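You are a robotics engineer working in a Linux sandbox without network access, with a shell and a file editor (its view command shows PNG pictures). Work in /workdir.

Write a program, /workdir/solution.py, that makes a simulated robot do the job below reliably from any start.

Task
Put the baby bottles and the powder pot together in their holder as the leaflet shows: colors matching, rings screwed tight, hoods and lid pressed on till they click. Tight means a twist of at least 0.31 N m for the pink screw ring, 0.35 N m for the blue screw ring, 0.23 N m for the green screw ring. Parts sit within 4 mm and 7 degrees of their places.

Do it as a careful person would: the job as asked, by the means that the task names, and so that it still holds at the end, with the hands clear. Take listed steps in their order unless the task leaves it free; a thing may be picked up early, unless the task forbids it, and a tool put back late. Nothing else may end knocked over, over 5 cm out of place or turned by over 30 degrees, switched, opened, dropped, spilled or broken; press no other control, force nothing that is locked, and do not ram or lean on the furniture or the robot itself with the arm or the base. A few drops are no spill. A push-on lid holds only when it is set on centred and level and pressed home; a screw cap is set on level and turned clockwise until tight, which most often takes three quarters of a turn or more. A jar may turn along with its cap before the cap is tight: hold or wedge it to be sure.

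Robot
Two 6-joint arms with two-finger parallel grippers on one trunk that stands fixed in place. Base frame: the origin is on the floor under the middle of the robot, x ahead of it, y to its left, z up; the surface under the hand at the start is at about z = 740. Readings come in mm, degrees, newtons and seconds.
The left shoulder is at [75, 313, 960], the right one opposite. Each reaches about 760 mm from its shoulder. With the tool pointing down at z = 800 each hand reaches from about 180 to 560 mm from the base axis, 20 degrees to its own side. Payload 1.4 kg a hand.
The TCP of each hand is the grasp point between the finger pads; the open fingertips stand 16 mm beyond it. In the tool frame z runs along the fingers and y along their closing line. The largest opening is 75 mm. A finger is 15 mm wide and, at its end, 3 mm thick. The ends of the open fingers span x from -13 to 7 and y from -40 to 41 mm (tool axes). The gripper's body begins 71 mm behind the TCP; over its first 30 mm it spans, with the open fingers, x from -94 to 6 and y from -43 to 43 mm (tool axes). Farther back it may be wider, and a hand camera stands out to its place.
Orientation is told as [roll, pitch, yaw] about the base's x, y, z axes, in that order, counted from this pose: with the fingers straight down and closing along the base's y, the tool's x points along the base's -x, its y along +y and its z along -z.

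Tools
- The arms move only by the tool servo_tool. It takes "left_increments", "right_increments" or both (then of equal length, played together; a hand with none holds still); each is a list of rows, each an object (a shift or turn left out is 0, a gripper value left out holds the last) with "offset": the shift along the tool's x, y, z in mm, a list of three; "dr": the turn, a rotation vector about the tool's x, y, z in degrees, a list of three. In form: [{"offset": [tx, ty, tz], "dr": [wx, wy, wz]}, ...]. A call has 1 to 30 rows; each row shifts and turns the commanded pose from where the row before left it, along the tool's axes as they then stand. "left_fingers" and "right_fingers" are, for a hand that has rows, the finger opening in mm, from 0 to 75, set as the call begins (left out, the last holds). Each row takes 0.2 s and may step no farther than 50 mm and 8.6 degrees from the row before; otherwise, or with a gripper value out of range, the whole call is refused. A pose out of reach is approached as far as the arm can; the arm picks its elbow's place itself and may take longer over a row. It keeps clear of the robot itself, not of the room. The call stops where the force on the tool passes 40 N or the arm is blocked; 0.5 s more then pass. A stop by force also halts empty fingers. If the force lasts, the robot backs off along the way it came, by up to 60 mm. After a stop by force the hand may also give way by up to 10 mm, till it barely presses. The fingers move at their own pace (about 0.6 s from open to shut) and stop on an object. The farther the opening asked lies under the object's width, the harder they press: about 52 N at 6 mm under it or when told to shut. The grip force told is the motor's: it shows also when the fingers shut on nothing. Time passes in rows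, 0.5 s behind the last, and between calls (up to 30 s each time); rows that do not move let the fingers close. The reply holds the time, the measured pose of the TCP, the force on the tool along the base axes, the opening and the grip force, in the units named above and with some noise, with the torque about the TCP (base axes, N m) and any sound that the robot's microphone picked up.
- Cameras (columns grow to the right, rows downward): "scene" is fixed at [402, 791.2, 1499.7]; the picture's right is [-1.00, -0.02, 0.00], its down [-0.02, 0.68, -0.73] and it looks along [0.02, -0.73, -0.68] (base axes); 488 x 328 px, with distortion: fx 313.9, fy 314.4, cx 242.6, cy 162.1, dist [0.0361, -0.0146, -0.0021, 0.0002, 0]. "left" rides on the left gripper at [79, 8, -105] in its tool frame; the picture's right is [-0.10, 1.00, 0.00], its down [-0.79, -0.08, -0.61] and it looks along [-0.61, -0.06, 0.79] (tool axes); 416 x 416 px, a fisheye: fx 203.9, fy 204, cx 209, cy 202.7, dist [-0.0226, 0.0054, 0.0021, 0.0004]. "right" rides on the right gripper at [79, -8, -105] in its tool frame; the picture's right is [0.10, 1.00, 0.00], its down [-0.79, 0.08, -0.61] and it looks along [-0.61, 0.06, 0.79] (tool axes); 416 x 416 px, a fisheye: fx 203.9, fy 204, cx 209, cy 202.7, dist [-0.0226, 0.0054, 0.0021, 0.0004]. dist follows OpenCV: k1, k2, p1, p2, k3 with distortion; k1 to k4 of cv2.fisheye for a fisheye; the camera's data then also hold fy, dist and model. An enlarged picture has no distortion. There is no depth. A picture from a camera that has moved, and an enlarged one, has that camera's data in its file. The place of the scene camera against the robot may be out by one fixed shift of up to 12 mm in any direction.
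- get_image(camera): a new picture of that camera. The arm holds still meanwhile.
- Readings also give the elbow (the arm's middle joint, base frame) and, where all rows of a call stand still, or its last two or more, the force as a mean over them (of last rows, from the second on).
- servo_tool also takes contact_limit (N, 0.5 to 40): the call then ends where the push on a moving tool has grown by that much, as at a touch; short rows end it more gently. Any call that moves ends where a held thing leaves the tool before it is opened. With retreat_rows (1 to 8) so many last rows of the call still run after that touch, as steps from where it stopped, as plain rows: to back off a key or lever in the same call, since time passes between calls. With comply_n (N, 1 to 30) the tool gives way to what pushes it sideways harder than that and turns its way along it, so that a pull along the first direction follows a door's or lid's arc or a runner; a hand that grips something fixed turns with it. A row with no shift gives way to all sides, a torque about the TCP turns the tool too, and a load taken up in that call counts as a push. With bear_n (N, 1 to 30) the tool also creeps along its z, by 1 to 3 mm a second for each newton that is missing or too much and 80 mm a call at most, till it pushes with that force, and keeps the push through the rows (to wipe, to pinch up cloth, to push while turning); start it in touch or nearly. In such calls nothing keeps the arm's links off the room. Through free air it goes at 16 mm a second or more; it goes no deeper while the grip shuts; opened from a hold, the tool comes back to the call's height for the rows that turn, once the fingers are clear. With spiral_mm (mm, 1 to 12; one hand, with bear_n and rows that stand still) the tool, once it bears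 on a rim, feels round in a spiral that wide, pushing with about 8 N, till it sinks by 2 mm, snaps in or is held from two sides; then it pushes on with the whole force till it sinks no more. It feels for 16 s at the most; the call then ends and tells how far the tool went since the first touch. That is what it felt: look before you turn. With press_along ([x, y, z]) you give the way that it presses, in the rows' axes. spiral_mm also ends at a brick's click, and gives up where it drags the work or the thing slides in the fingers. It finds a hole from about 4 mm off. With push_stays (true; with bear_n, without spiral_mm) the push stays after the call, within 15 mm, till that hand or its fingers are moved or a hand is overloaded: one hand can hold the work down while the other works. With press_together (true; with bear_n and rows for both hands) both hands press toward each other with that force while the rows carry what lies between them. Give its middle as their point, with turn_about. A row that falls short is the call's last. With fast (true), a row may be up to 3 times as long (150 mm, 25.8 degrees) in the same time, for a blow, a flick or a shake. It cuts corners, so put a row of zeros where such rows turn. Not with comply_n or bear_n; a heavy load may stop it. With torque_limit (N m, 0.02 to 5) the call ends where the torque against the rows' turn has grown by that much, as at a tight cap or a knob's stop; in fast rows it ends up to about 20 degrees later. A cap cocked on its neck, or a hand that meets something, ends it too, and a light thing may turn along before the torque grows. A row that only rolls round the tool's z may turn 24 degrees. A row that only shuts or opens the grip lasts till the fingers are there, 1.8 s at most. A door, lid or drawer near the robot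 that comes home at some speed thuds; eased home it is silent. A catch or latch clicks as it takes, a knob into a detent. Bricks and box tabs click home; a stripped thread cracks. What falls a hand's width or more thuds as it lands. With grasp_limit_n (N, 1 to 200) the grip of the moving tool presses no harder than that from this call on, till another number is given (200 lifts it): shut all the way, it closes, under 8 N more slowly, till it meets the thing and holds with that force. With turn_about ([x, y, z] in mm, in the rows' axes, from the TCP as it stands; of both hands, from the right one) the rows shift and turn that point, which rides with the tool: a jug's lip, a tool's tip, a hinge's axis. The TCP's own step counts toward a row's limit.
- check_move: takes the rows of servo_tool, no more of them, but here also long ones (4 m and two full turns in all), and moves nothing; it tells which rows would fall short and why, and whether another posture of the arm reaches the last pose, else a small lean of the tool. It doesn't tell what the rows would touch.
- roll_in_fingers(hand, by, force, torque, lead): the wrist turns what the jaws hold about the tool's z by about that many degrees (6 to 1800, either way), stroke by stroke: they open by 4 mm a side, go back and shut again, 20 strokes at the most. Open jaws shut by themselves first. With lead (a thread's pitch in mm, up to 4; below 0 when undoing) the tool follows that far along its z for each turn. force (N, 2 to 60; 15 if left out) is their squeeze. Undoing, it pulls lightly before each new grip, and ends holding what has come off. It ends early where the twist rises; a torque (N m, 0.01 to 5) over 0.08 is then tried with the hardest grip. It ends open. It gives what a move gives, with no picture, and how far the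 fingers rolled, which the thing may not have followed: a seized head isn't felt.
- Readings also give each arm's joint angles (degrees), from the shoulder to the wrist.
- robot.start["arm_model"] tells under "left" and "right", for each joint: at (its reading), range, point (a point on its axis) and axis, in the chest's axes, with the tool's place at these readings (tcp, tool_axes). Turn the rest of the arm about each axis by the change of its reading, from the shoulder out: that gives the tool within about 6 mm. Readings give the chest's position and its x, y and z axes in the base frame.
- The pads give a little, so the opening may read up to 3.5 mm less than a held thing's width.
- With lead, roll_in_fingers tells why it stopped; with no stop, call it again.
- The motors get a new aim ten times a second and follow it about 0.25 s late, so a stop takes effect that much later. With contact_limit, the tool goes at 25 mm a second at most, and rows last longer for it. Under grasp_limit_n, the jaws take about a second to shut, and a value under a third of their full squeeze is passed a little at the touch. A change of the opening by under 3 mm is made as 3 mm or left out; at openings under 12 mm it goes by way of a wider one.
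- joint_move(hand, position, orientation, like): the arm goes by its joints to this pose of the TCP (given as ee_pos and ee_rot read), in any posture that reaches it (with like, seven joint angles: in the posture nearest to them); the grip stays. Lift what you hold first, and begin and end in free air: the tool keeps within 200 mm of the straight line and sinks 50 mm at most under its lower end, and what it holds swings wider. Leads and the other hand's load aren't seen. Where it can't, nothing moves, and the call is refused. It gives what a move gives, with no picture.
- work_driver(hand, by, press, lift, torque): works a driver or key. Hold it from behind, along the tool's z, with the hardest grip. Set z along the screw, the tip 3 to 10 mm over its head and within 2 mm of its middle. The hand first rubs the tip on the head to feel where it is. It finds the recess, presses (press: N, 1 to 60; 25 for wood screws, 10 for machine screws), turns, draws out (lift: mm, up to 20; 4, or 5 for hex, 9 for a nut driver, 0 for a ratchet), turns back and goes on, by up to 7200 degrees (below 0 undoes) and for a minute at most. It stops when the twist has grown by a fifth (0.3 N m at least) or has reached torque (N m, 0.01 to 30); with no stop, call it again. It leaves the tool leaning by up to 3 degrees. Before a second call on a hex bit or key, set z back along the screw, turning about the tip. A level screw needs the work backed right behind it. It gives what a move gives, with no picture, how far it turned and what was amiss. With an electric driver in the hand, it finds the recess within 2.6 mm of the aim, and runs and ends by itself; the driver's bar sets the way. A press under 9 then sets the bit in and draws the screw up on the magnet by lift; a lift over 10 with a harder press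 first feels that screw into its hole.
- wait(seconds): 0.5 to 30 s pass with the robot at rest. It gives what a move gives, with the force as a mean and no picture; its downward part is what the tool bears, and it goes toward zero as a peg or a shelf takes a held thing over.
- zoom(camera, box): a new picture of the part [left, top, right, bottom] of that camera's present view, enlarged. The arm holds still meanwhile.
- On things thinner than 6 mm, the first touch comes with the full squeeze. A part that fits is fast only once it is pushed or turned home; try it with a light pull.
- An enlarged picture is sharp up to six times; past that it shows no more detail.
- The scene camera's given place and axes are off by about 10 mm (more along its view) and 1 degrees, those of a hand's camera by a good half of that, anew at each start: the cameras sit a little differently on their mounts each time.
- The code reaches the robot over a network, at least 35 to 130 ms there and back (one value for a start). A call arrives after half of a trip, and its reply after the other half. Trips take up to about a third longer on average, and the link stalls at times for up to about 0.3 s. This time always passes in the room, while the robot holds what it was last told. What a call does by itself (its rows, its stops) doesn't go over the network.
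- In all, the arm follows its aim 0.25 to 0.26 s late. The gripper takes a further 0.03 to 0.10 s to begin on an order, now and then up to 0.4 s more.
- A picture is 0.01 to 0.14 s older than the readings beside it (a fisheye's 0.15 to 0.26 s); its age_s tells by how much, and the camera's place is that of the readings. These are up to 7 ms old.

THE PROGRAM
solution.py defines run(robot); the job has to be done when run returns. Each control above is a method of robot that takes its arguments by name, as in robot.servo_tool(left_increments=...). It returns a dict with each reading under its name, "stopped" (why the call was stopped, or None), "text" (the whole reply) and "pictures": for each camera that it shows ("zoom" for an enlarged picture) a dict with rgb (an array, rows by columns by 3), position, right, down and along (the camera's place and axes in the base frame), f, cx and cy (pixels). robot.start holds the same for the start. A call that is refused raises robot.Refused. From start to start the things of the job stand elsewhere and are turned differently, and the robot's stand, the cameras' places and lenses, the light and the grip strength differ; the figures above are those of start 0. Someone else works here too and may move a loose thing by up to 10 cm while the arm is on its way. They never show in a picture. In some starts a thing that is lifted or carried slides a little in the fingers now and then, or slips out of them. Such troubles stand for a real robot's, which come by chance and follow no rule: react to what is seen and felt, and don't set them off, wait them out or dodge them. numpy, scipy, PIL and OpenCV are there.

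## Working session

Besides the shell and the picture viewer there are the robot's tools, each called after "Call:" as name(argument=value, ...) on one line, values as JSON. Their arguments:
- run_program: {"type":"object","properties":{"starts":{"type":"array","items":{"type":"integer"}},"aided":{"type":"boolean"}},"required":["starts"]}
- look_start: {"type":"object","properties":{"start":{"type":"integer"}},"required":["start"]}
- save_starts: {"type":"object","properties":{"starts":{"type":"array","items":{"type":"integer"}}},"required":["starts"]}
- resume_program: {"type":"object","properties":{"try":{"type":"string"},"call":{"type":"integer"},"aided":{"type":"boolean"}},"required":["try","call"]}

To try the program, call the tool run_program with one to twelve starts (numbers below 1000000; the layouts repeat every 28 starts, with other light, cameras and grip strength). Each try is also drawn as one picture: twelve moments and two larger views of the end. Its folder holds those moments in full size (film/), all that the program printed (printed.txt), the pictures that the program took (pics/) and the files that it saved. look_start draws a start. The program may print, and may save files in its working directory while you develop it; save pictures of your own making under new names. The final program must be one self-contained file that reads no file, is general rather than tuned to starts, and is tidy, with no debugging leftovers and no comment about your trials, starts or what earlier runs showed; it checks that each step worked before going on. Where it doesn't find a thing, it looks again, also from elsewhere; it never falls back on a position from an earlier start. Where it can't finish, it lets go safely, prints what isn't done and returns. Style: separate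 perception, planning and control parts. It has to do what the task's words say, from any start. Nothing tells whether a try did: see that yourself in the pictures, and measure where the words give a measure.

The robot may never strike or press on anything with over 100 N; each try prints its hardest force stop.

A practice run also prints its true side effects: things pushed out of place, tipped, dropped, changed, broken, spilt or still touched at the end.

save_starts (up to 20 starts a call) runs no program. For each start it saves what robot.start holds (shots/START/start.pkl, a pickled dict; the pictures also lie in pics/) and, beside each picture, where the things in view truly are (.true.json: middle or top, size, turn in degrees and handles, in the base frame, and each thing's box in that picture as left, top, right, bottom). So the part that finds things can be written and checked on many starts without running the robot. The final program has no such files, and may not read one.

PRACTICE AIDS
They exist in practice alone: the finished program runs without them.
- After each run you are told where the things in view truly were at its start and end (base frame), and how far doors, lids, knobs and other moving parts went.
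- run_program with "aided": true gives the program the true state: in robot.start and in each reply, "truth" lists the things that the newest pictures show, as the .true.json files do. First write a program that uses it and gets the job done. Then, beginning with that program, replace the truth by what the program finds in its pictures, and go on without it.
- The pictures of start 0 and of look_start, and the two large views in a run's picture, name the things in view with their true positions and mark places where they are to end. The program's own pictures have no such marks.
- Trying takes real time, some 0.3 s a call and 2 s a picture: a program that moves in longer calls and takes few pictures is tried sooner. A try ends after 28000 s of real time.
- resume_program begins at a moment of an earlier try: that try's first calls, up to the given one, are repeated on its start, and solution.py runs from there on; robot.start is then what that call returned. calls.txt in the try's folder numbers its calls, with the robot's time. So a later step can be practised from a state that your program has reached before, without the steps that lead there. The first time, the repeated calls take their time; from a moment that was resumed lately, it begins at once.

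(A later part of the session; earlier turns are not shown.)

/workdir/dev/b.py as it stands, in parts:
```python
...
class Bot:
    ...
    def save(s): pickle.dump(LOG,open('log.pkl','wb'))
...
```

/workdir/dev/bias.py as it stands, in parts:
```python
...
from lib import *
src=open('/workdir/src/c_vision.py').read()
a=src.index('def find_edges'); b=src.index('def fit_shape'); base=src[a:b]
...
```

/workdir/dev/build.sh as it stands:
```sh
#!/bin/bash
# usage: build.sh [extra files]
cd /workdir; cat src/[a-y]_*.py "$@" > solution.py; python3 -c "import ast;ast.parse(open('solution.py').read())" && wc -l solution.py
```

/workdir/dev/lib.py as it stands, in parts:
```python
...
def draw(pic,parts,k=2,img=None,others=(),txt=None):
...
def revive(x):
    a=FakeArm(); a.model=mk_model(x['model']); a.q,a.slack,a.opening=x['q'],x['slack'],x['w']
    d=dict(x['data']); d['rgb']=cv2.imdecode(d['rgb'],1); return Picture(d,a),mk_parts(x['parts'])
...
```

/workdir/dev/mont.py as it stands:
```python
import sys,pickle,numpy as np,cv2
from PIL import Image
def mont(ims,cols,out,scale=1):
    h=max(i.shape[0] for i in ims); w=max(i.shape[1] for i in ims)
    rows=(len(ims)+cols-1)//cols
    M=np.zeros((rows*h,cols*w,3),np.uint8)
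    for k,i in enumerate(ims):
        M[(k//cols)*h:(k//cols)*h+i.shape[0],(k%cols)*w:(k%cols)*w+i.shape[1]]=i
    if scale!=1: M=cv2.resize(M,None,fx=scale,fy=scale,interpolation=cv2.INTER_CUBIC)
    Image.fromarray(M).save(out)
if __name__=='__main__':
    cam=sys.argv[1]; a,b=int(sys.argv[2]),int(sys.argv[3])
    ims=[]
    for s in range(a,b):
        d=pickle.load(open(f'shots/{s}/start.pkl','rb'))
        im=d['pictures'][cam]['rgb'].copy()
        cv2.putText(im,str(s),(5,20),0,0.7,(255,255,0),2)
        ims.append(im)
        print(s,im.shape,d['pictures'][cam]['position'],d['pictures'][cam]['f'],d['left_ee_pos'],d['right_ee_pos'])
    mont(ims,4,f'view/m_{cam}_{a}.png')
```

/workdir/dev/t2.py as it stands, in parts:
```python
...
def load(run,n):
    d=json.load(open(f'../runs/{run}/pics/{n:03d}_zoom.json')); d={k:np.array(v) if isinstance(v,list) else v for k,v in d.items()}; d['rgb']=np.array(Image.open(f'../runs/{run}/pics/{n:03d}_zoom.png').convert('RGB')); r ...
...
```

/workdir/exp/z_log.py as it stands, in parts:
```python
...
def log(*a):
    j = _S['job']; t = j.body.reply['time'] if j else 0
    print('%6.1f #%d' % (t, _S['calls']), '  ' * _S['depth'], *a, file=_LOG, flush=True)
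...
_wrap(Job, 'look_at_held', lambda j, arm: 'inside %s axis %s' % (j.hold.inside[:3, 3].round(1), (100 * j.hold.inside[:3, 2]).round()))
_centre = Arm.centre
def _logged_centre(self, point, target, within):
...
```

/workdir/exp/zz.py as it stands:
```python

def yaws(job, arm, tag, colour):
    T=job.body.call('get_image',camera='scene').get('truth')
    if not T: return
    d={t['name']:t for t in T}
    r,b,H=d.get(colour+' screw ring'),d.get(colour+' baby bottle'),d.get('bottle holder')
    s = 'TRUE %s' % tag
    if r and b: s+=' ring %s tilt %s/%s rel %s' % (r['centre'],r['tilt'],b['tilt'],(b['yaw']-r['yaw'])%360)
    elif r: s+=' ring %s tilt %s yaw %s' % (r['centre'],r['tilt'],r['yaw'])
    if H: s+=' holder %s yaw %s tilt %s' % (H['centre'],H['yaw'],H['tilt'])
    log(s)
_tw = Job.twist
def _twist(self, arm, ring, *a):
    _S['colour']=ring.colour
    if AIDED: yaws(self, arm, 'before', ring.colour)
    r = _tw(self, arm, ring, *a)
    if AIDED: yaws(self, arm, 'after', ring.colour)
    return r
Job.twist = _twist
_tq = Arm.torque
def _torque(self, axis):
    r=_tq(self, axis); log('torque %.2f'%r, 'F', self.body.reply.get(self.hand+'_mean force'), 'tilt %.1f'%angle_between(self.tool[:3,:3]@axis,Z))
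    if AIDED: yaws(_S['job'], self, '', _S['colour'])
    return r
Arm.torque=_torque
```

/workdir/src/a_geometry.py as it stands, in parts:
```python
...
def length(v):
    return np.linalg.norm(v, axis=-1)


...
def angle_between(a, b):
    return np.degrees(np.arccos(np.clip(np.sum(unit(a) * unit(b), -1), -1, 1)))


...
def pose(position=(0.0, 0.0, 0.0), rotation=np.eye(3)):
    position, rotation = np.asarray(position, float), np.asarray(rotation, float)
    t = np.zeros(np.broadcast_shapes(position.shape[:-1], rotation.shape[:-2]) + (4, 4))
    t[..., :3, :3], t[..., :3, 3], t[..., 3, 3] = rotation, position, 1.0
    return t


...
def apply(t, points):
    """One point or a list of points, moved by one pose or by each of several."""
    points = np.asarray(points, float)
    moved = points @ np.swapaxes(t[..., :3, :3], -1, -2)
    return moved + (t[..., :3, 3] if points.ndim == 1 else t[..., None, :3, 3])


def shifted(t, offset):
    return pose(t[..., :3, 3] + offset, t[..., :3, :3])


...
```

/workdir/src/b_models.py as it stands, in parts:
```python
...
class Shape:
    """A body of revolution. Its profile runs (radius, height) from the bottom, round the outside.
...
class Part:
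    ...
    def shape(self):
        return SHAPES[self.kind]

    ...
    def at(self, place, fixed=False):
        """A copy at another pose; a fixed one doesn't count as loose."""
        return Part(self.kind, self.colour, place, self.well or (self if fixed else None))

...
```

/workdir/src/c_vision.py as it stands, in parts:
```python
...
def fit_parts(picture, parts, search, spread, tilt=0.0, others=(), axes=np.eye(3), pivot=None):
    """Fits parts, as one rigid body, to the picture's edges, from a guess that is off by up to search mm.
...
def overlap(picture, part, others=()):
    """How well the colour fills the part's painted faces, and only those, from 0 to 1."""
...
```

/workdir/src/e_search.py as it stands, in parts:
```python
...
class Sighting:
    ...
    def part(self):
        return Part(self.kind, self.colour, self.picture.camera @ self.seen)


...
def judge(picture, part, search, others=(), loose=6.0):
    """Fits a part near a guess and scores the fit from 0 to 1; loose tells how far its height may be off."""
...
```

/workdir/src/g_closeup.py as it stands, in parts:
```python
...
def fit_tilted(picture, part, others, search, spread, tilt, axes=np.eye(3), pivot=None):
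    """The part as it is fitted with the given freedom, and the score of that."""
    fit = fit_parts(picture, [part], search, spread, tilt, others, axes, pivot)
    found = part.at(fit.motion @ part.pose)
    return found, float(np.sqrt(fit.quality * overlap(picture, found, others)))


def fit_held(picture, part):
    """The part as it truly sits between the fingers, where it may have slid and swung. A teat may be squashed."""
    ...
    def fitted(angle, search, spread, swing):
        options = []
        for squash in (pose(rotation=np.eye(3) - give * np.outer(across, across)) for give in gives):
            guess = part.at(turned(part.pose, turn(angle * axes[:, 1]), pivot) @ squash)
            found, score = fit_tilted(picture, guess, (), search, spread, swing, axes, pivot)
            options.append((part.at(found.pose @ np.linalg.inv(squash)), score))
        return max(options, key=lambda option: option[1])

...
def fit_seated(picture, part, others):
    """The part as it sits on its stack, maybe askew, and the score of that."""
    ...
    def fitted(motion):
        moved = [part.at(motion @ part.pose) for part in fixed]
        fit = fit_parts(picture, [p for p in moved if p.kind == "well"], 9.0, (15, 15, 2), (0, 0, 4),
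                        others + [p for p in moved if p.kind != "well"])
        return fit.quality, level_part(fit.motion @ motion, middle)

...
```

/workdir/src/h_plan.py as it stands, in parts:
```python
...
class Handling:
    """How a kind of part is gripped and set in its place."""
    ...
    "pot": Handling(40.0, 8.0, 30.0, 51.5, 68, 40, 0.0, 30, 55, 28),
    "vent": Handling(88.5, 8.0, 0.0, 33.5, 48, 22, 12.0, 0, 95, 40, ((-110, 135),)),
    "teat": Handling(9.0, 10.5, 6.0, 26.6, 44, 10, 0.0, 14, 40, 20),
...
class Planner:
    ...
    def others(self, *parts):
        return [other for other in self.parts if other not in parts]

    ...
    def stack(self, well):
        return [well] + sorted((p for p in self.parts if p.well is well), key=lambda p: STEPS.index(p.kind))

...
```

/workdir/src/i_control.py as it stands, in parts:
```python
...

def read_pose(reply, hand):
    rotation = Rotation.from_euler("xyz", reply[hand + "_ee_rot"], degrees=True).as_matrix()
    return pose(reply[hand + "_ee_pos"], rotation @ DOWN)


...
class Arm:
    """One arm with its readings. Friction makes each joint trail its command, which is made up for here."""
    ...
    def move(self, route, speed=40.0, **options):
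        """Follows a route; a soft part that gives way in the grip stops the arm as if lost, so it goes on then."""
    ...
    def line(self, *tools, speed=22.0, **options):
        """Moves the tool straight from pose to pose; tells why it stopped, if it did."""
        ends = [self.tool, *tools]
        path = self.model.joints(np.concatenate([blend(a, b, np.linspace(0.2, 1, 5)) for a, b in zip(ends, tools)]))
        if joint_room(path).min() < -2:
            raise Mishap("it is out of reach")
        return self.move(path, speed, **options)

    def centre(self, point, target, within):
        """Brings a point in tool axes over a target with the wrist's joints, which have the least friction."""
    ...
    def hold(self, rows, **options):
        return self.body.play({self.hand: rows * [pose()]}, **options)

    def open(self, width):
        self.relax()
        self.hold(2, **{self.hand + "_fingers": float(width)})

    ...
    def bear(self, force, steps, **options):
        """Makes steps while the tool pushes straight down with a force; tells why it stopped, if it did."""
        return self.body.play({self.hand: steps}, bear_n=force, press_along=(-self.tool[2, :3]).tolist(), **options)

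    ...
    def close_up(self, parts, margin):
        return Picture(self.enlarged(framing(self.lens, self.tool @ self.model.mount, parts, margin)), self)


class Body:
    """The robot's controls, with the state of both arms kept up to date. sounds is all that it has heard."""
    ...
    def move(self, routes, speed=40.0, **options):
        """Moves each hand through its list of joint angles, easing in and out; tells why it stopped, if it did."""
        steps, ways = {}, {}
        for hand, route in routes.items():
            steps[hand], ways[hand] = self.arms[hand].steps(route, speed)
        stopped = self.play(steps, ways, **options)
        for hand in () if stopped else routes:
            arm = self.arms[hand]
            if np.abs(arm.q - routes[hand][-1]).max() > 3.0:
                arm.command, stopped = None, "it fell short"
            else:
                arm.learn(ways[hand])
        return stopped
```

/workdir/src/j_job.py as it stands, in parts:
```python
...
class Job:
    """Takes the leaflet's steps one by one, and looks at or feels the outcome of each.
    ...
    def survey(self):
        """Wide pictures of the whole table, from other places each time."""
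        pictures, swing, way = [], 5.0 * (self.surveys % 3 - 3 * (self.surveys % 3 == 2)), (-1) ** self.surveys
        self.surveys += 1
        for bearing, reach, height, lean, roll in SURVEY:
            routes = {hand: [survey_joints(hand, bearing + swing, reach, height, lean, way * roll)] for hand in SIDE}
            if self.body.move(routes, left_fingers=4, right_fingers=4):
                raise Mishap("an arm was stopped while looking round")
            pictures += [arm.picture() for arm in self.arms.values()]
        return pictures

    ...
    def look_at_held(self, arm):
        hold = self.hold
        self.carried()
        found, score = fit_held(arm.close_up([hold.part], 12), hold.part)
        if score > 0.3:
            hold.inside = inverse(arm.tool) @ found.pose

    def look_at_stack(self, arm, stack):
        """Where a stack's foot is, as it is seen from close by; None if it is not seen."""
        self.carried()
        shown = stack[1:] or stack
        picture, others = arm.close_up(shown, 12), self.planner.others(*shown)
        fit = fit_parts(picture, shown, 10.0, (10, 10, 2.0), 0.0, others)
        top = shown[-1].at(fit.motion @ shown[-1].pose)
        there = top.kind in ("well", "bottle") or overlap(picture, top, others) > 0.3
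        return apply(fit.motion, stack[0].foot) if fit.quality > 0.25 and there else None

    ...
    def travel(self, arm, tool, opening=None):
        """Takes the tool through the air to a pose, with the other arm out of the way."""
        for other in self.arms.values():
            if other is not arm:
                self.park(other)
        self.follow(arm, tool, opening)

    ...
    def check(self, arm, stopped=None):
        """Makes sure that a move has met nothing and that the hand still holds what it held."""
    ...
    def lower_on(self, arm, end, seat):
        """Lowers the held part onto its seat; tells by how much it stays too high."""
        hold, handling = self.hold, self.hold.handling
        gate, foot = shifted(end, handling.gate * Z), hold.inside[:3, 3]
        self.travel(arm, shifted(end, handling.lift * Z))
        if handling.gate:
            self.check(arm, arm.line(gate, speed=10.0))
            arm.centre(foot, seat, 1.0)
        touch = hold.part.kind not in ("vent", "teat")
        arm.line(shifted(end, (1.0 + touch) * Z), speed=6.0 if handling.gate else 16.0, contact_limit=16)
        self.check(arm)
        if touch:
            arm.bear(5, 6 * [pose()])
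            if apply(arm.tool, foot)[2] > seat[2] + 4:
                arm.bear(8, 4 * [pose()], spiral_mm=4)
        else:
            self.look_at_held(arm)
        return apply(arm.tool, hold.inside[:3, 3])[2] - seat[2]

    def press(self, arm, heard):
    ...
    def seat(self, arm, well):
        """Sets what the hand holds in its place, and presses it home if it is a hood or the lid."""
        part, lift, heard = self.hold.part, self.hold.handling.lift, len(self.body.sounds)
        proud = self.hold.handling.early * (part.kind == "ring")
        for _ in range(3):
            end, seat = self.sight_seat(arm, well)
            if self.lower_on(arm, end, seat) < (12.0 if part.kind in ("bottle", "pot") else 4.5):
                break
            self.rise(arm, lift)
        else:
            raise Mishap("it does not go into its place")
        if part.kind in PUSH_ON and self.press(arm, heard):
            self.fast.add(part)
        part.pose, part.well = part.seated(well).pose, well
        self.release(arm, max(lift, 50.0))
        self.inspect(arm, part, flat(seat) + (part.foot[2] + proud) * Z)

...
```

View /workdir/view/a.png

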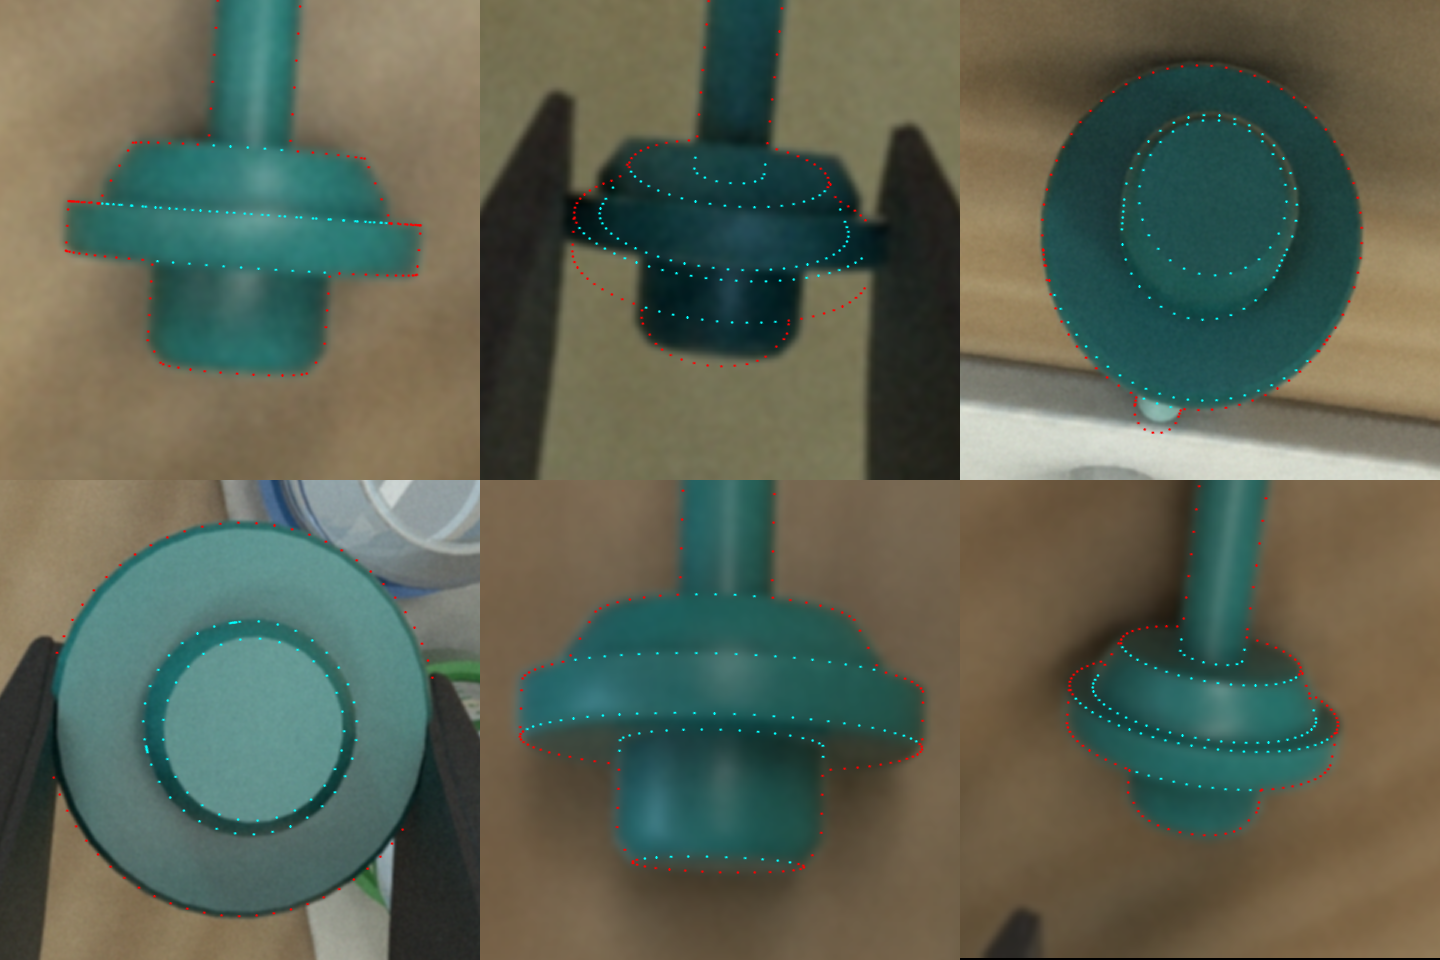

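```bash
cd /workdir && cat > dev/ed.py <<'E'
def sub(f,a,b,n=1):
    f={'a':'a_geometry','b':'b_models','c':'c_vision','d':'d_calibration','e':'e_search','f':'f_room','g':'g_closeup','h':'h_plan','i':'i_control','j':'j_job'}.get(f) and '/workdir/src/%s.py'%{'a':'a_geometry','b':'b_models','c':'c_vision','d':'d_calibration','e':'e_search','f':'f_room','g':'g_closeup','h':'h_plan','i':'i_control','j':'j_job'}[f] or f
    s=open(f).read(); assert s.count(a)==n,(f,a,s.count(a)); open(f,'w').write(s.replace(a,b))
E
python3 - <<'E'
import sys; sys.path.insert(0,'dev')
from ed import sub
sub('b','''    "vent": Shape([(0, 0), (3.6, 0), (3.6, 81), (10.5, 81), (14.3, 84), (14.3, 87), (17.5, 87), (17.5, 90),
                   (9, 90), (9, 100), (0, 100)], 1050, 72, centre=88),''','''    "vent": Shape([(0, 0), (2.5, 0.6), (3.9, 3.3), (3.9, 79.3), (11.1, 79.3), (14.1, 85), (17, 85), (17, 90),
                   (8.55, 90), (8.55, 98.2), (7.2, 100.2), (0, 100.2)], 1050, 72, centre=87.5),''')
sub('e','(81, 3.6)','(81, 3.3)')
sub('h','"vent": Handling(88.5,','"vent": Handling(87.5,')
sub('h','Handling(48.0, 11.5, 0.0, 7.2,','Handling(48.0, 11.5, 0.0, 7.4,')
sub('g','def fit_held(picture, part):','def fit_held(picture, part, others):')
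sub('g','fit_tilted(picture, guess, (), search','fit_tilted(picture, guess, others, search')
sub('j','fit_held(arm.close_up([hold.part], 12), hold.part)','fit_held(arm.close_up([hold.part], 12), hold.part, self.planner.others(hold.part))')
E
cat > dev/t18.py <<'E'
import sys; sys.path.insert(0,'/workdir/dev')
from lib import *
items=pickle.load(open('dev/vents.pkl','rb'))
for it in items:
    if it['run'][:3]=='031' and it['n']>140 or it['n'] in(114,331): continue
    pic,P=revive(it['x']); t=time.process_time()
    if it['x']['held'] is not None:
        v=P[it['x']['held']]; f,s=fit_held(pic,v,[p for p in P if p is not v]); tag='held'
    elif it['kind']=='judge':
        v=min((p for p in P if p.kind=='vent'),key=lambda p:length(p.centre-it['centre'])); r=judge(pic,v,12.0,[p for p in P if p is not v],2.0); f,s=r.part,r.score; tag='judge'
    else:
        v=min((p for p in P if p.kind=='vent'),key=lambda p:length(p.centre-it['centre'])); f,s=fit_seated(pic,v,[p for p in P if p is not v]); tag='seated'
    a=angle_between(f.axis,Z)
    print(it['run'],it['n'],tag,'view %.0f'%angle_between(pic.eye-v.centre,v.axis),'s %.2f'%s,'%.1f'%a,it['ttilt'],'mid',(apply(f.pose,50*Z)-it['true']).round(),'%.1fs'%(time.process_time()-t),'<<<' if abs(a-it['ttilt'])>2.5 else '')
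E
OMP_NUM_THREADS=1 python3 dev/t18.py
```

```text
030_start20 130 judge view 27 s 0.85 88.0 88 mid [-3. -3.  3.] 0.1s 
030_start20 132 held view 8 s 0.63 3.5 3 mid [-2. -1.  1.] 0.1s 
030_start20 134 held view 6 s 0.61 5.1 5 mid [-2. -2.  3.] 0.1s 
030_start20 135 seated view 3 s 0.93 1.0 0 mid [-5. -2.  5.] 0.1s 
031_start20 47 judge view 27 s 0.83 88.1 88 mid [-1. -3.  2.] 0.1s 
031_start20 49 held view 8 s 0.66 4.0 4 mid [-3. -2.  2.] 0.1s 
031_start20 51 held view 6 s 0.59 6.3 7 mid [-2. -1.  2.] 0.3s 
031_start20 52 seated view 4 s 0.95 0.6 0 mid [-4. -1.  6.] 0.1s 
031_start20 54 judge view 22 s 0.89 5.9 0 mid [-1. -4.  3.] 0.1s <<<
031_start20 56 held view 40 s 0.51 2.3 0 mid [-6. -1.  2.] 0.2s 
031_start20 79 judge view 26 s 0.76 84.9 81 mid [-2. -2.  5.] 0.1s <<<
031_start20 81 held view 8 s 0.68 3.7 4 mid [-2. -2.  2.] 0.1s 
031_start20 104 judge view 22 s 0.79 84.9 81 mid [-2. -2.  6.] 0.1s <<<
031_start20 106 held view 3 s 0.65 2.4 2 mid [-3. -1.  2.] 0.1s 
031_start20 129 judge view 16 s 0.81 83.9 81 mid [-3. -2.  4.] 0.1s <<<
031_start20 131 held view 3 s 0.60 3.4 3 mid [-4. -1.  3.] 0.1s 
032_start20 47 judge view 27 s 0.80 88.1 88 mid [-2. -3.  3.] 0.1s 
032_start20 49 held view 8 s 0.74 4.7 5 mid [-2. -2.  3.] 0.1s 
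032_start20 51 held view 7 s 0.67 6.4 7 mid [-1. -2.  3.] 0.1s 
032_start20 52 seated view 4 s 0.90 0.5 0 mid [-3. -2.  7.] 0.1s 
032_start20 54 judge view 42 s 0.85 81.1 81 mid [-3. -3.  4.] 0.1s 
032_start20 56 held view 28 s 0.80 2.4 2 mid [-3. -4.  3.] 0.1s 
032_start20 58 held view 23 s 0.97 1.6 2 mid [-2. -4.  2.] 0.1s 
032_start20 59 seated view 13 s 0.89 10.6 11 mid [-4. -4.  7.] 0.1s 
032_start20 61 judge view 20 s 0.76 84.8 81 mid [-2. -3.  6.] 0.1s <<<
032_start20 63 held view 3 s 0.61 6.3 6 mid [-2. -2.  3.] 0.1s 
032_start20 65 held view 2 s 0.90 8.6 18 mid [-1.  3. -1.] 0.1s <<<
032_start20 66 seated view 2 s 0.85 0.7 0 mid [-3. -1.  6.] 0.1s 
032_start2 58 judge view 94 s 0.94 81.7 81 mid [6. 4. 2.] 0.1s 
032_start2 60 held view 99 s 0.84 5.5 6 mid [5. 4. 1.] 0.1s 
032_start2 62 held view 97 s 0.69 3.9 4 mid [ 5.  5. -0.] 0.1s 
032_start2 63 seated view 54 s 0.88 1.2 0 mid [5. 3. 2.] 0.1s 
032_start2 65 judge view 14 s 0.90 82.3 81 mid [ 8.  5. -0.] 0.1s 
032_start2 67 held view 6 s 0.74 3.4 2 mid [5. 3. 1.] 0.1s 
032_start2 70 held view 10 s 0.68 7.3 7 mid [6. 3. 2.] 0.1s 
032_start2 72 held view 9 s 0.91 9.6 24 mid [ 8. 11. -5.] 0.1s <<<
032_start2 74 held view 3 s 0.94 12.2 21 mid [ 4.  7. -3.] 0.1s <<<
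032_start2 77 held view 9 s 0.80 9.1 9 mid [7. 3. 0.] 0.1s 
032_start2 80 held view 11 s 0.79 6.8 7 mid [6. 3. 0.] 0.1s 
032_start2 83 held view 10 s 0.85 7.9 8 mid [6. 4. 1.] 0.1s 
032_start2 106 judge view 15 s 0.93 82.0 81 mid [ 9.  4. -1.] 0.1s 
032_start2 108 held view 6 s 0.72 3.1 3 mid [4. 3. 1.] 0.1s 
032_start2 111 held view 5 s 0.84 2.5 3 mid [ 6.  4. -6.] 0.1s 
032_start8 62 judge view 99 s 0.85 81.9 81 mid [-5. -5.  1.] 0.1s 
032_start8 64 held view 106 s 0.77 0.6 0 mid [-4.  3.  3.] 0.1s 
032_start8 66 held view 108 s 0.57 2.5 3 mid [-1.  4. -2.] 0.2s 
032_start8 67 seated view 65 s 0.85 1.3 0 mid [-5.  4.  3.] 0.1s 
032_start8 69 judge view 83 s 0.87 81.9 81 mid [-9. -5.  3.] 0.1s 
032_start8 71 held view 83 s 0.77 6.5 7 mid [-5. -1.  3.] 0.1s 
032_start8 73 held view 87 s 0.49 7.9 20 mid [10. -2. -6.] 0.2s <<<
032_start8 96 judge view 34 s 0.87 87.8 87 mid [-4. -8.  2.] 0.1s 
032_start8 98 held view 13 s 0.75 0.6 1 mid [-8. -2.  4.] 0.1s 
032_start8 100 held view 12 s 0.73 2.4 3 mid [-4. -1.  0.] 0.1s 
032_start8 101 seated view 7 s 0.95 0.5 0 mid [-6. -3.  7.] 0.1s 
032_start8 103 judge view 111 s 0.85 81.1 81 mid [-4. -2.  2.] 0.1s 
032_start8 105 held view 122 s 0.73 1.8 2 mid [-2.  4.  0.] 0.1s 
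032_start8 108 judge view 112 s 0.85 81.6 81 mid [-3. -2.  4.] 0.1s 
032_start8 110 held view 121 s 0.74 4.6 5 mid [-4.  5. -1.] 0.1s 
032_start8 113 judge view 106 s 0.82 82.0 81 mid [-3. -2.  3.] 0.1s 
032_start8 115 held view 116 s 0.70 2.3 3 mid [-3.  5.  1.] 0.1s 
032_start8 118 held view 122 s 0.58 8.9 10 mid [-4.  5. -2.] 0.2s 
032_start8 120 held view 124 s 0.33 13.3 19 mid [ -3.   5. -11.] 0.2s <<<
032_start8 121 seated view 77 s 0.75 0.4 0 mid [-2.  5. -2.] 0.1s 
```

```bash
cd /workdir && python3 - <<'E'
import sys; sys.path.insert(0,'dev')
from ed import sub
sub('g','''    best = fitted(0, 6.0, (3, 1, 2), (2, 5, 5) if part.kind == "vent" else (0.7, 3, 0.7))
    for angle in (0, -12, 12, -26, 26):
        if best[1] < 0.6:
            found, score = fitted(angle, 16.0, (10, 1, 10), (2, 6, 2))
''','''    vent = part.kind == "vent"
    best = fitted(0, 6.0, (3, 1, 2), 12.0 if vent else (0.7, 3, 0.7))
    for angle in (0, -12, 12, -26, 26):
        if best[1] < 0.6:
            found, score = fitted(angle, 16.0, (10, 1, 10), 12.0 if vent else (2, 6, 2))
''')
E
OMP_NUM_THREADS=1 python3 dev/t18.py | grep held | awk '{print $2,$5,$7,$8,$9,$NF}' | tr '\n' ';'
```

```text
132 8 0.62 3.5 3 0.1s;134 6 0.59 5.2 5 0.3s;49 8 0.65 3.9 4 0.1s;51 6 0.60 6.4 7 0.3s;56 40 0.51 2.2 0 0.3s;81 8 0.67 3.7 4 0.1s;106 3 0.62 2.2 2 0.1s;131 3 0.60 3.4 3 0.1s;49 8 0.72 4.7 5 0.1s;51 7 0.68 6.4 7 0.1s;56 28 0.80 2.4 2 0.1s;58 23 0.97 1.5 2 0.1s;63 3 0.61 6.3 6 0.1s;65 2 0.89 9.4 18 <<<;60 99 0.84 5.5 6 0.1s;62 97 0.70 3.9 4 0.1s;67 6 0.74 3.1 2 0.1s;70 10 0.68 7.2 7 0.1s;72 9 0.92 8.6 24 <<<;74 3 0.94 12.1 21 <<<;77 9 0.82 9.5 9 0.1s;80 11 0.78 6.8 7 0.1s;83 10 0.88 7.9 8 0.1s;108 6 0.73 3.1 3 0.1s;111 5 0.84 2.6 3 0.1s;64 106 0.78 0.6 0 0.1s;66 108 0.57 2.5 3 0.3s;71 83 0.77 6.5 7 0.1s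;73 87 0.49 7.7 20 <<<;98 13 0.74 0.6 1 0.1s;100 12 0.72 2.4 3 0.1s;105 122 0.73 1.8 2 0.1s;110 121 0.74 4.7 5 0.1s;115 116 0.69 2.4 3 0.1s;118 122 0.57 8.9 10 0.2s;120 124 0.35 7.5 19 <<<;
```

```bash
cd /workdir && cat > dev/t19.py <<'E'
import sys; sys.path.insert(0,'/workdir/dev')
from lib import *
items=pickle.load(open('dev/vents.pkl','rb')); ims=[]
for it in items:
    if (it['run'],it['n']) not in (('032_start20',65),('032_start2',72),('032_start2',74),('032_start8',73),('032_start8',120),('032_start20',63)): continue
    pic,P=revive(it['x']); v=P[it['x']['held']]; O=[p for p in P if p is not v]; out=[]
    for k in range(4):
        v,s=fit_held(pic,v,O); out.append('%.1f/%.2f'%(angle_between(v.axis,Z),s))
    print(it['n'],it['ttilt'],out); ims.append(draw(pic,[v],k=480/416))
Image.fromarray(np.vstack([np.hstack(ims[:3]),np.hstack(ims[3:])])).save('view/a.png')
E
OMP_NUM_THREADS=1 python3 dev/t19.py
```

```text
63 6 ['6.3/0.61', '6.3/0.60', '6.2/0.60', '6.4/0.61']
65 18 ['9.4/0.89', '17.9/0.91', '17.9/0.90', '17.9/0.91']
72 24 ['8.6/0.92', '17.1/0.92', '24.2/0.88', '24.2/0.86']
74 21 ['12.1/0.94', '20.8/0.90', '20.4/0.90', '20.4/0.90']
73 20 ['7.7/0.49', '7.7/0.57', '5.9/0.55', '6.2/0.53']
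120 19 ['7.5/0.35', '18.7/0.34', '17.9/0.49', '17.2/0.48']
```

View /workdir/view/a.png

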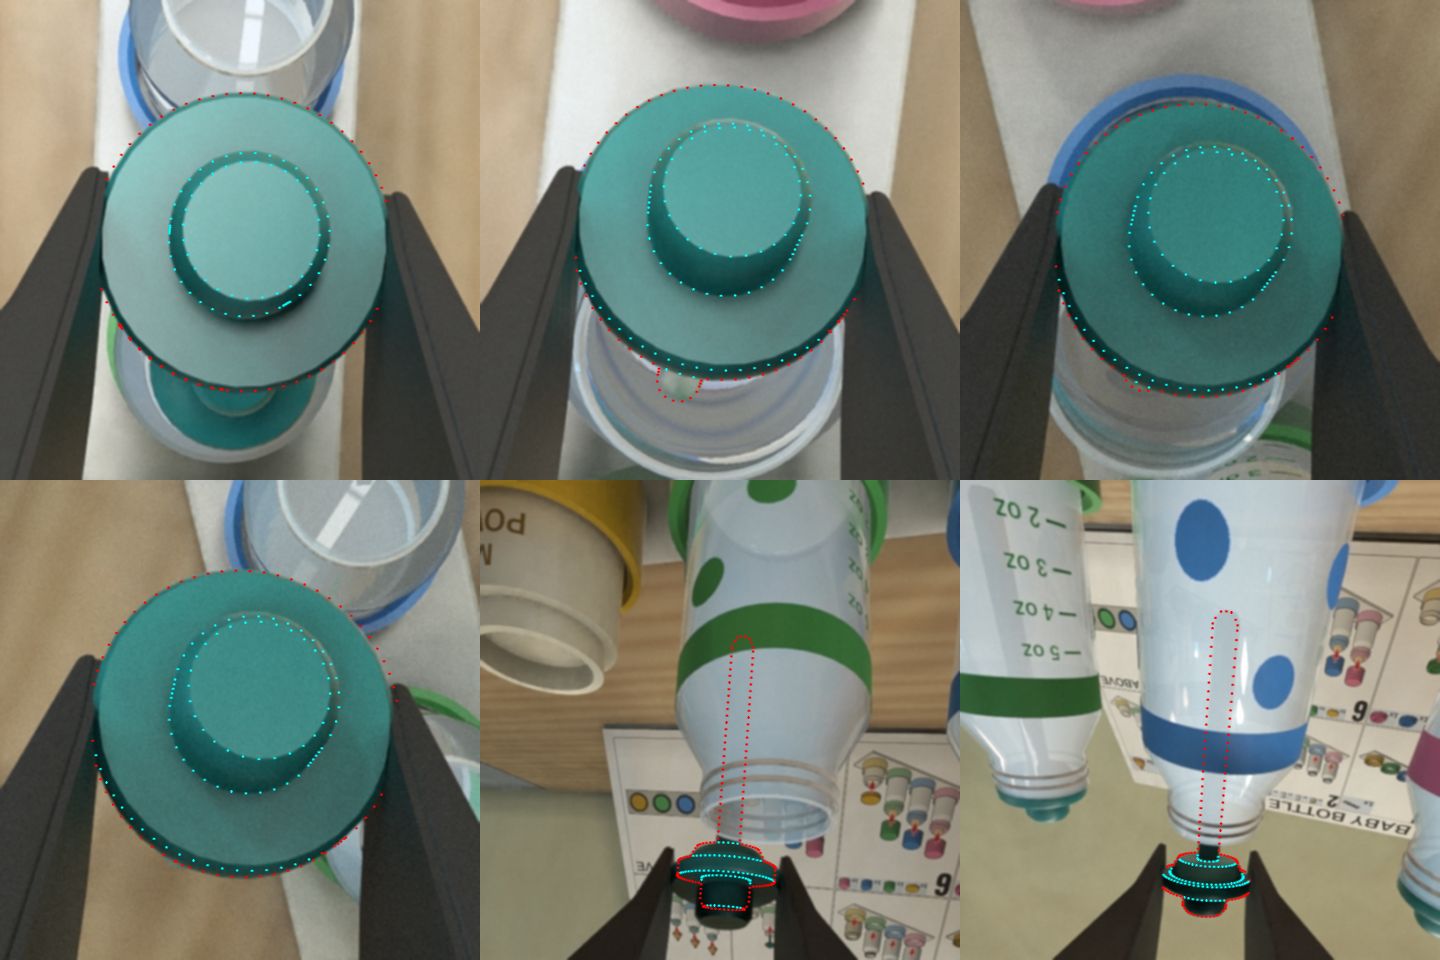

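```bash
cd /workdir && python3 - <<'E'
import sys; sys.path.insert(0,'dev')
from ed import sub
sub('g','''    fit = fit_parts(picture, [part], search, spread, tilt, others, axes, pivot)
    found = part.at(fit.motion @ part.pose)
    return found, float(np.sqrt(fit.quality * overlap(picture, found, others)))
''','''    for _ in range(3 if part.kind == "vent" else 1):   # seen end on, a vent shows its tilt only faintly
        fit = fit_parts(picture, [part], search, spread, tilt, others, axes, pivot)
        part = part.at(fit.motion @ part.pose)
    return part, float(np.sqrt(fit.quality * overlap(picture, part, others)))
''')
sub('h','33.5, 48, 22, 12.0, 0, 95, 40,','33.5, 48, 22, 8.0, 9, 100, 40,')
sub('j','''        shown = stack[1:] or stack
''','''        shown = stack if stack[-1].kind in ("well", "bottle") else stack[1:]
''')
sub('j','''        """Lowers the held part onto its seat; tells by how much it stays too high."""
        hold, handling = self.hold, self.hold.handling
        gate, foot = shifted(end, handling.gate * Z), hold.inside[:3, 3]
        self.travel(arm, shifted(end, handling.lift * Z))
        if handling.gate:
            self.check(arm, arm.line(gate, speed=10.0))
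            arm.centre(foot, seat, 1.0)
        touch = hold.part.kind not in ("vent", "teat")
        arm.line(shifted(end, (1.0 + touch) * Z), speed=6.0 if handling.gate else 16.0, contact_limit=16)
        self.check(arm)
        if touch:
            arm.bear(5, 6 * [pose()])
            if apply(arm.tool, foot)[2] > seat[2] + 4:
                arm.bear(8, 4 * [pose()], spiral_mm=4)
        else:
            self.look_at_held(arm)
        return apply(arm.tool, hold.inside[:3, 3])[2] - seat[2]
''','''        """Lowers the held part onto its seat; tells if it has got there."""
        hold, handling, kind = self.hold, self.hold.handling, self.hold.part.kind
        self.travel(arm, shifted(end, handling.lift * Z))
        self.check(arm, arm.line(shifted(end, handling.gate * Z), speed=10.0))
        arm.centre(apply(hold.inside, hold.part.shape.centre * (kind == "vent")), seat, 1.0)
        touch = kind not in ("vent", "teat")
        arm.line(shifted(end, (1.0 + touch) * Z), speed=6.0, contact_limit=16)
        self.check(arm)
        if touch:
            arm.bear(5, 6 * [pose()])
            if (arm.tool @ hold.inside)[2, 3] > seat[2] + 4:
                arm.bear(8, 4 * [pose()], spiral_mm=4)
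        else:
            self.look_at_held(arm)
        there = arm.tool @ hold.inside
        return there[2, 3] - seat[2] < (12.0 if kind in ("bottle", "pot") else 4.5) and angle_between(there[:3, 2], Z) < 12
''')
sub('j','if self.lower_on(arm, end, seat) < (12.0 if part.kind in ("bottle", "pot") else 4.5):','if self.lower_on(arm, end, seat):')
sub('j','''            if self.body.move(routes, left_fingers=4, right_fingers=4):
''','''            if self.body.move(routes, left_fingers=4, right_fingers=4) not in (None, FELL_SHORT):
''')
sub('i','arm.command, stopped = None, "it fell short"','arm.command, stopped = None, FELL_SHORT')
sub('i','''def read_pose(''','''FELL_SHORT = "it fell short"


def read_pose(''')
sub('exp/z_log.py','''_centre = Arm.centre''','''_lo = Job.lower_on
def _lower(self, arm, end, seat):
    r = _lo(self, arm, end, seat); log('  lowered', ((arm.tool @ self.hold.inside)[:3, 3] - seat).round(1)); return r
Job.lower_on = _lower
_mv = Body.move
def _move(self, routes, *a, **k):
    r = _mv(self, routes, *a, **k)
    if r == FELL_SHORT: log('SHORT', {h: (self.arms[h].q - routes[h][-1]).round(1) for h in routes}, {h: self.arms[h].q for h in routes})
    return r
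Body.move = _move
_centre = Arm.centre''')
E
dev/build.sh exp/z_log.py exp/zz.py
```

```text
2639 solution.py
```

Call:
run_program(starts=[20,2,8,3], aided=true)

```text
start 20: the program ran to its end; ended at 1159 s after 683 calls; force stops 0; side effects: none; picture: runs/035_start20/film.png
truly, at the start (base frame, mm): bottle holder middle [393.0, -203.0, 757.0], turned -89.0 degrees; pink baby bottle middle [376.0, 174.0, 796.0], turned -142.0 degrees; vent tube middle [565.0, -282.0, 752.0], turned -114.0 degrees; rubber teat middle [244.0, -109.0, 758.0], turned 109.0 degrees; blue baby bottle middle [345.0, 16.0, 796.0], turned -98.0 degrees; vent tube middle [441.0, -524.0, 756.0], turned -123.0 degrees; rubber teat middle [389.0, -434.0, 758.0], turned 12.0 degrees; green baby bottle middle [290.0, 112.0, 796.0], turned -101.0 degrees; vent tube middle [564.0, -497.0, 752.0], turned -172.0 degrees; rubber teat middle [321.0, -574.0, 758.0], turned -122.0 degrees; milk powder pot middle [515.0, -174.0, 770.0], turned 19.0 degrees; pink screw ring middle [595.0, -593.0, 751.0], turned 151.0 degrees; pink bottle hood middle [523.0, 172.0, 762.0], turned -131.0 degrees; blue screw ring middle [308.0, -444.0, 751.0], turned 37.0 degrees; blue bottle hood middle [266.0, 12.0, 762.0], turned -115.0 degrees; green screw ring middle [272.0, -333.0, 751.0], turned 86.0 degrees
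truly, at the end (base frame, mm): bottle holder middle [323.0, -202.0, 757.0], turned -125.0 degrees; pink baby bottle middle [394.0, -131.0, 810.0], turned 46.0 degrees; rubber teat middle [400.0, -185.0, 867.0], turned -45.0 degrees; blue baby bottle middle [346.0, -170.0, 804.0], turned 53.0 degrees; green baby bottle middle [301.0, -234.0, 804.0], turned 103.0 degrees; milk powder pot middle [255.0, -300.0, 778.0], turned -18.0 degrees; pink screw ring middle [398.0, -170.0, 850.0], turned 130.0 degrees; pink bottle hood middle [523.0, 172.0, 762.0], turned -131.0 degrees; blue screw ring middle [346.0, -170.0, 860.0], turned -10.0 degrees; blue bottle hood middle [346.0, -170.0, 885.0], turned -115.0 degrees; green screw ring middle [301.0, -234.0, 860.0], turned 56.0 degrees; green bottle hood middle [301.0, -234.0, 885.0], turned 12.0 degrees; pot lid middle [255.0, -300.0, 807.0], turned -20.0 degrees; cocoa spray button middle [469.0, 400.0, 952.0], slid to -0.0 (shut 0.0, open 4.0); cocoa spray collar middle [469.0, 400.0, 937.0], turned to 0.0 degrees (shut 0.0, open 35.0); thumb nut middle [309.0, 450.0, 748.0], turned 180.0 degrees
truly, parts that move: cocoa spray button slides from 0 (shut) to 4 (open) mm: -0 at the start, -0 to -0 on the way, -0 at the end; cocoa spray collar turns from 0 (shut) to 35 (open) degrees: 0 at the start, 0 to 0 on the way, 0 at the end
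pink ring: it does not get tight
pink ring: the pink ring is not where it was seen before
pink ring: there is no way to take it
pink ring: there is no way to take it
pink ring: there is no way to take it
blue hood: it does not sit right
Not done: pink hood, pink ring
time 1159 calls 683 cpu 176

start 2: the program ran to its end; ended at 1373 s after 842 calls; force stops 0; side effects: none; picture: runs/035_start2/film.png
truly, at the start (base frame, mm): bottle holder middle [460.0, 12.0, 757.0], turned -89.0 degrees; pink baby bottle middle [360.0, 172.0, 796.0], turned 95.0 degrees; vent tube middle [591.0, -400.0, 752.0], turned 7.0 degrees; rubber teat middle [557.0, -181.0, 758.0], turned -104.0 degrees; blue baby bottle middle [352.0, -50.0, 796.0], turned 70.0 degrees; vent tube middle [459.0, -330.0, 752.0], turned -79.0 degrees; rubber teat middle [334.0, -320.0, 758.0], turned -177.0 degrees; green baby bottle middle [553.0, 429.0, 796.0], turned -143.0 degrees; vent tube middle [385.0, -177.0, 752.0], turned 57.0 degrees; rubber teat middle [294.0, -132.0, 758.0], turned -20.0 degrees; milk powder pot middle [477.0, 237.0, 770.0], turned -9.0 degrees; pink screw ring middle [581.0, -41.0, 751.0], turned -2.0 degrees; pink bottle hood middle [331.0, 439.0, 762.0], turned -29.0 degrees; blue screw ring middle [328.0, -237.0, 751.0], turned -63.0 degrees; blue bottle hood middle [322.0, 247.0, 762.0], turned 16.0 degrees; green screw ring middle [453.0, -429.0, 751.0], turned -172.0 degrees
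truly, at the end (base frame, mm): bottle holder middle [300.0, -142.0, 757.0], turned -97.0 degrees; pink baby bottle middle [318.0, -35.0, 810.0], turned -98.0 degrees; rubber teat middle [304.0, -105.0, 883.0], turned 62.0 degrees; blue baby bottle middle [304.0, -104.0, 804.0], turned -101.0 degrees; rubber teat middle [295.0, -181.0, 883.0], turned -13.0 degrees; green baby bottle middle [295.0, -182.0, 804.0], turned 29.0 degrees; rubber teat middle [325.0, -57.0, 885.0], turned 152.0 degrees; milk powder pot middle [287.0, -261.0, 779.0], turned -85.0 degrees; pink screw ring middle [323.0, -50.0, 864.0], turned -62.0 degrees; pink bottle hood middle [331.0, 439.0, 762.0], turned -29.0 degrees; blue screw ring middle [304.0, -104.0, 860.0], turned -114.0 degrees; blue bottle hood middle [322.0, 247.0, 762.0], turned 16.0 degrees; green screw ring middle [295.0, -182.0, 860.0], turned 123.0 degrees; green bottle hood middle [335.0, -411.0, 762.0], turned 37.0 degrees; pot lid middle [435.0, 370.0, 746.0], turned -159.0 degrees; cocoa spray button middle [519.0, 550.0, 952.0], slid to -0.0 (shut 0.0, open 4.0)
truly, parts that move: cocoa spray button slides from 0 (shut) to 4 (open) mm: -0 at the start, -0 to -0 on the way, -0 at the end; cocoa spray collar turns from 0 (shut) to 35 (open) degrees: 0 at the start, 0 to 0 on the way, 0 at the end
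green bottle: the left arm was stopped
teal vent: it does not go into its place
teal vent: the right arm was stopped
amber teat: the hand does not get to it
pink ring: it does not get tight
pink ring: the pink ring is not where it was seen before
pink ring: there is no way to take it
pink ring: there is no way to take it
Not done: yellow lid, green hood, pink hood, blue hood, pink ring
time 1373 calls 842 cpu 229

start 8: the program ran to its end; ended at 928 s after 566 calls; force stops 0; side effects: bb ring1 on the floor; picture: runs/035_start8/film.png
truly, at the start (base frame, mm): bottle holder middle [410.0, -128.0, 757.0], turned -88.0 degrees; pink baby bottle middle [434.0, 183.0, 796.0], turned 178.0 degrees; vent tube middle [469.0, -521.0, 756.0], turned -96.0 degrees; rubber teat middle [320.0, -58.0, 758.0], turned -122.0 degrees; blue baby bottle middle [537.0, 233.0, 796.0], turned -177.0 degrees; vent tube middle [230.0, -509.0, 752.0], turned 8.0 degrees; rubber teat middle [234.0, -235.0, 758.0], turned -69.0 degrees; green baby bottle middle [521.0, -50.0, 796.0], turned -141.0 degrees; vent tube middle [356.0, -355.0, 752.0], turned 36.0 degrees; rubber teat middle [316.0, -495.0, 758.0], turned 90.0 degrees; milk powder pot middle [581.0, 99.0, 770.0], turned 103.0 degrees; pink screw ring middle [306.0, -151.0, 751.0], turned -19.0 degrees; pink bottle hood middle [420.0, 97.0, 762.0], turned -115.0 degrees; blue screw ring middle [310.0, -242.0, 751.0], turned -157.0 degrees; blue bottle hood middle [294.0, 125.0, 762.0], turned -166.0 degrees; green screw ring middle [267.0, -391.0, 751.0], turned -53.0 degrees
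truly, at the end (base frame, mm): bottle holder middle [468.0, 55.0, 757.0], turned -137.0 degrees; pink baby bottle middle [555.0, 137.0, 804.0], turned -19.0 degrees; vent tube middle [497.0, 82.0, 825.0], turned -3.0 degrees; blue baby bottle middle [497.0, 82.0, 804.0], turned 108.0 degrees; vent tube middle [439.0, 27.0, 825.0], turned 24.0 degrees; rubber teat middle [497.0, 82.0, 883.0], turned -123.0 degrees; green baby bottle middle [439.0, 27.0, 804.0], turned 146.0 degrees; rubber teat middle [439.0, 27.0, 883.0], turned 40.0 degrees; milk powder pot middle [382.0, -27.0, 779.0], turned 37.0 degrees; pink screw ring middle [555.0, 137.0, 860.0], turned -86.0 degrees; pink bottle hood middle [416.0, 109.0, 762.0], turned -108.0 degrees; blue bottle hood middle [294.0, 125.0, 762.0], turned -166.0 degrees; green screw ring middle [265.0, -389.0, 751.0], turned -53.0 degrees; green bottle hood middle [318.0, 210.0, 762.0], turned -30.0 degrees; pot lid middle [501.0, 341.0, 746.0], turned -144.0 degrees; cocoa spray button middle [469.0, 450.0, 952.0], slid to -0.0 (shut 0.0, open 4.0)
truly, parts that move: cocoa spray button slides from 0 (shut) to 4 (open) mm: -0 at the start, -0 to -0 on the way, -0 at the end; cocoa spray collar turns from 0 (shut) to 35 (open) degrees: 0 at the start, 0 to 0 on the way, 0 at the end
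blue bottle: it does not sit right
pink ring: it does not get tight
pink ring: the pink ring is not where it was seen before
pink ring: there is no way to take it
pink ring: there is no way to take it
pink ring: there is no way to take it
green ring: the amber teat is not where it was seen before
yellow lid: the left arm was stopped
Not done: blue ring (not found), pink hood, yellow lid, green hood, blue hood, green ring, pink ring, green bottle
time 928 calls 566 cpu 208

start 3: the program ran to its end; ended at 1360 s after 809 calls; force stops 0; side effects: bb teat0 on the floor; picture: runs/035_start3/film.png
truly, at the start (base frame, mm): bottle holder middle [468.0, -47.0, 757.0], turned -90.0 degrees; pink baby bottle middle [393.0, 165.0, 796.0], turned 122.0 degrees; vent tube middle [567.0, -251.0, 752.0], turned -117.0 degrees; rubber teat middle [605.0, -86.0, 758.0], turned 21.0 degrees; blue baby bottle middle [399.0, 267.0, 796.0], turned -141.0 degrees; vent tube middle [616.0, 11.0, 752.0], turned -76.0 degrees; rubber teat middle [341.0, -29.0, 758.0], turned 72.0 degrees; green baby bottle middle [590.0, 386.0, 796.0], turned 150.0 degrees; vent tube middle [310.0, -401.0, 752.0], turned 135.0 degrees; rubber teat middle [299.0, -114.0, 758.0], turned 170.0 degrees; milk powder pot middle [557.0, 170.0, 770.0], turned 99.0 degrees; pink screw ring middle [324.0, -258.0, 751.0], turned -10.0 degrees; pink bottle hood middle [370.0, 417.0, 762.0], turned -103.0 degrees; blue screw ring middle [740.0, -336.0, 751.0], turned 82.0 degrees; blue bottle hood middle [339.0, 56.0, 762.0], turned 17.0 degrees; green screw ring middle [442.0, -309.0, 751.0], turned -43.0 degrees
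truly, at the end (base frame, mm): bottle holder middle [392.0, -21.0, 775.0], turned -98.0 degrees; pink baby bottle middle [469.0, 100.0, 768.0], turned -95.0 degrees; vent tube middle [510.0, 48.0, 753.0], turned 102.0 degrees; rubber teat middle [113.0, -309.0, 18.0], turned -125.0 degrees; blue baby bottle middle [482.0, 48.0, 766.0], turned -86.0 degrees; rubber teat middle [548.0, 107.0, 764.0], turned -86.0 degrees; green baby bottle middle [444.0, -95.0, 766.0], turned 50.0 degrees; rubber teat middle [505.0, -145.0, 765.0], turned 50.0 degrees; milk powder pot middle [478.0, -5.0, 770.0], turned 117.0 degrees; pink screw ring middle [525.0, 104.0, 766.0], turned 104.0 degrees; pink bottle hood middle [370.0, 417.0, 762.0], turned -103.0 degrees; blue screw ring middle [740.0, -336.0, 751.0], turned 82.0 degrees; blue bottle hood middle [400.0, 352.0, 762.0], turned 47.0 degrees; green screw ring middle [487.0, -131.0, 766.0], turned -130.0 degrees; green bottle hood middle [317.0, 349.0, 762.0], turned 94.0 degrees; pot lid middle [478.0, -5.0, 799.0], turned 89.0 degrees
truly, parts that move: cocoa spray button slides from 0 (shut) to 4 (open) mm: -0 at the start, -0 to -0 on the way, -0 at the end
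cream pot: it is out of reach
amber teat: it does not sit right
yellow lid: it does not sit right
yellow lid: the left arm was stopped
put away: the left arm was stopped
yellow lid: the left arm was stopped
put away: the left arm was stopped
yellow lid: the cream pot is not where it was seen before
put away: the left arm was stopped
cream pot: there is no way to take it
Not done: yellow lid, green hood, pink hood, blue hood, blue ring, amber teat, cream pot
time 1360 calls 809 cpu 227
```

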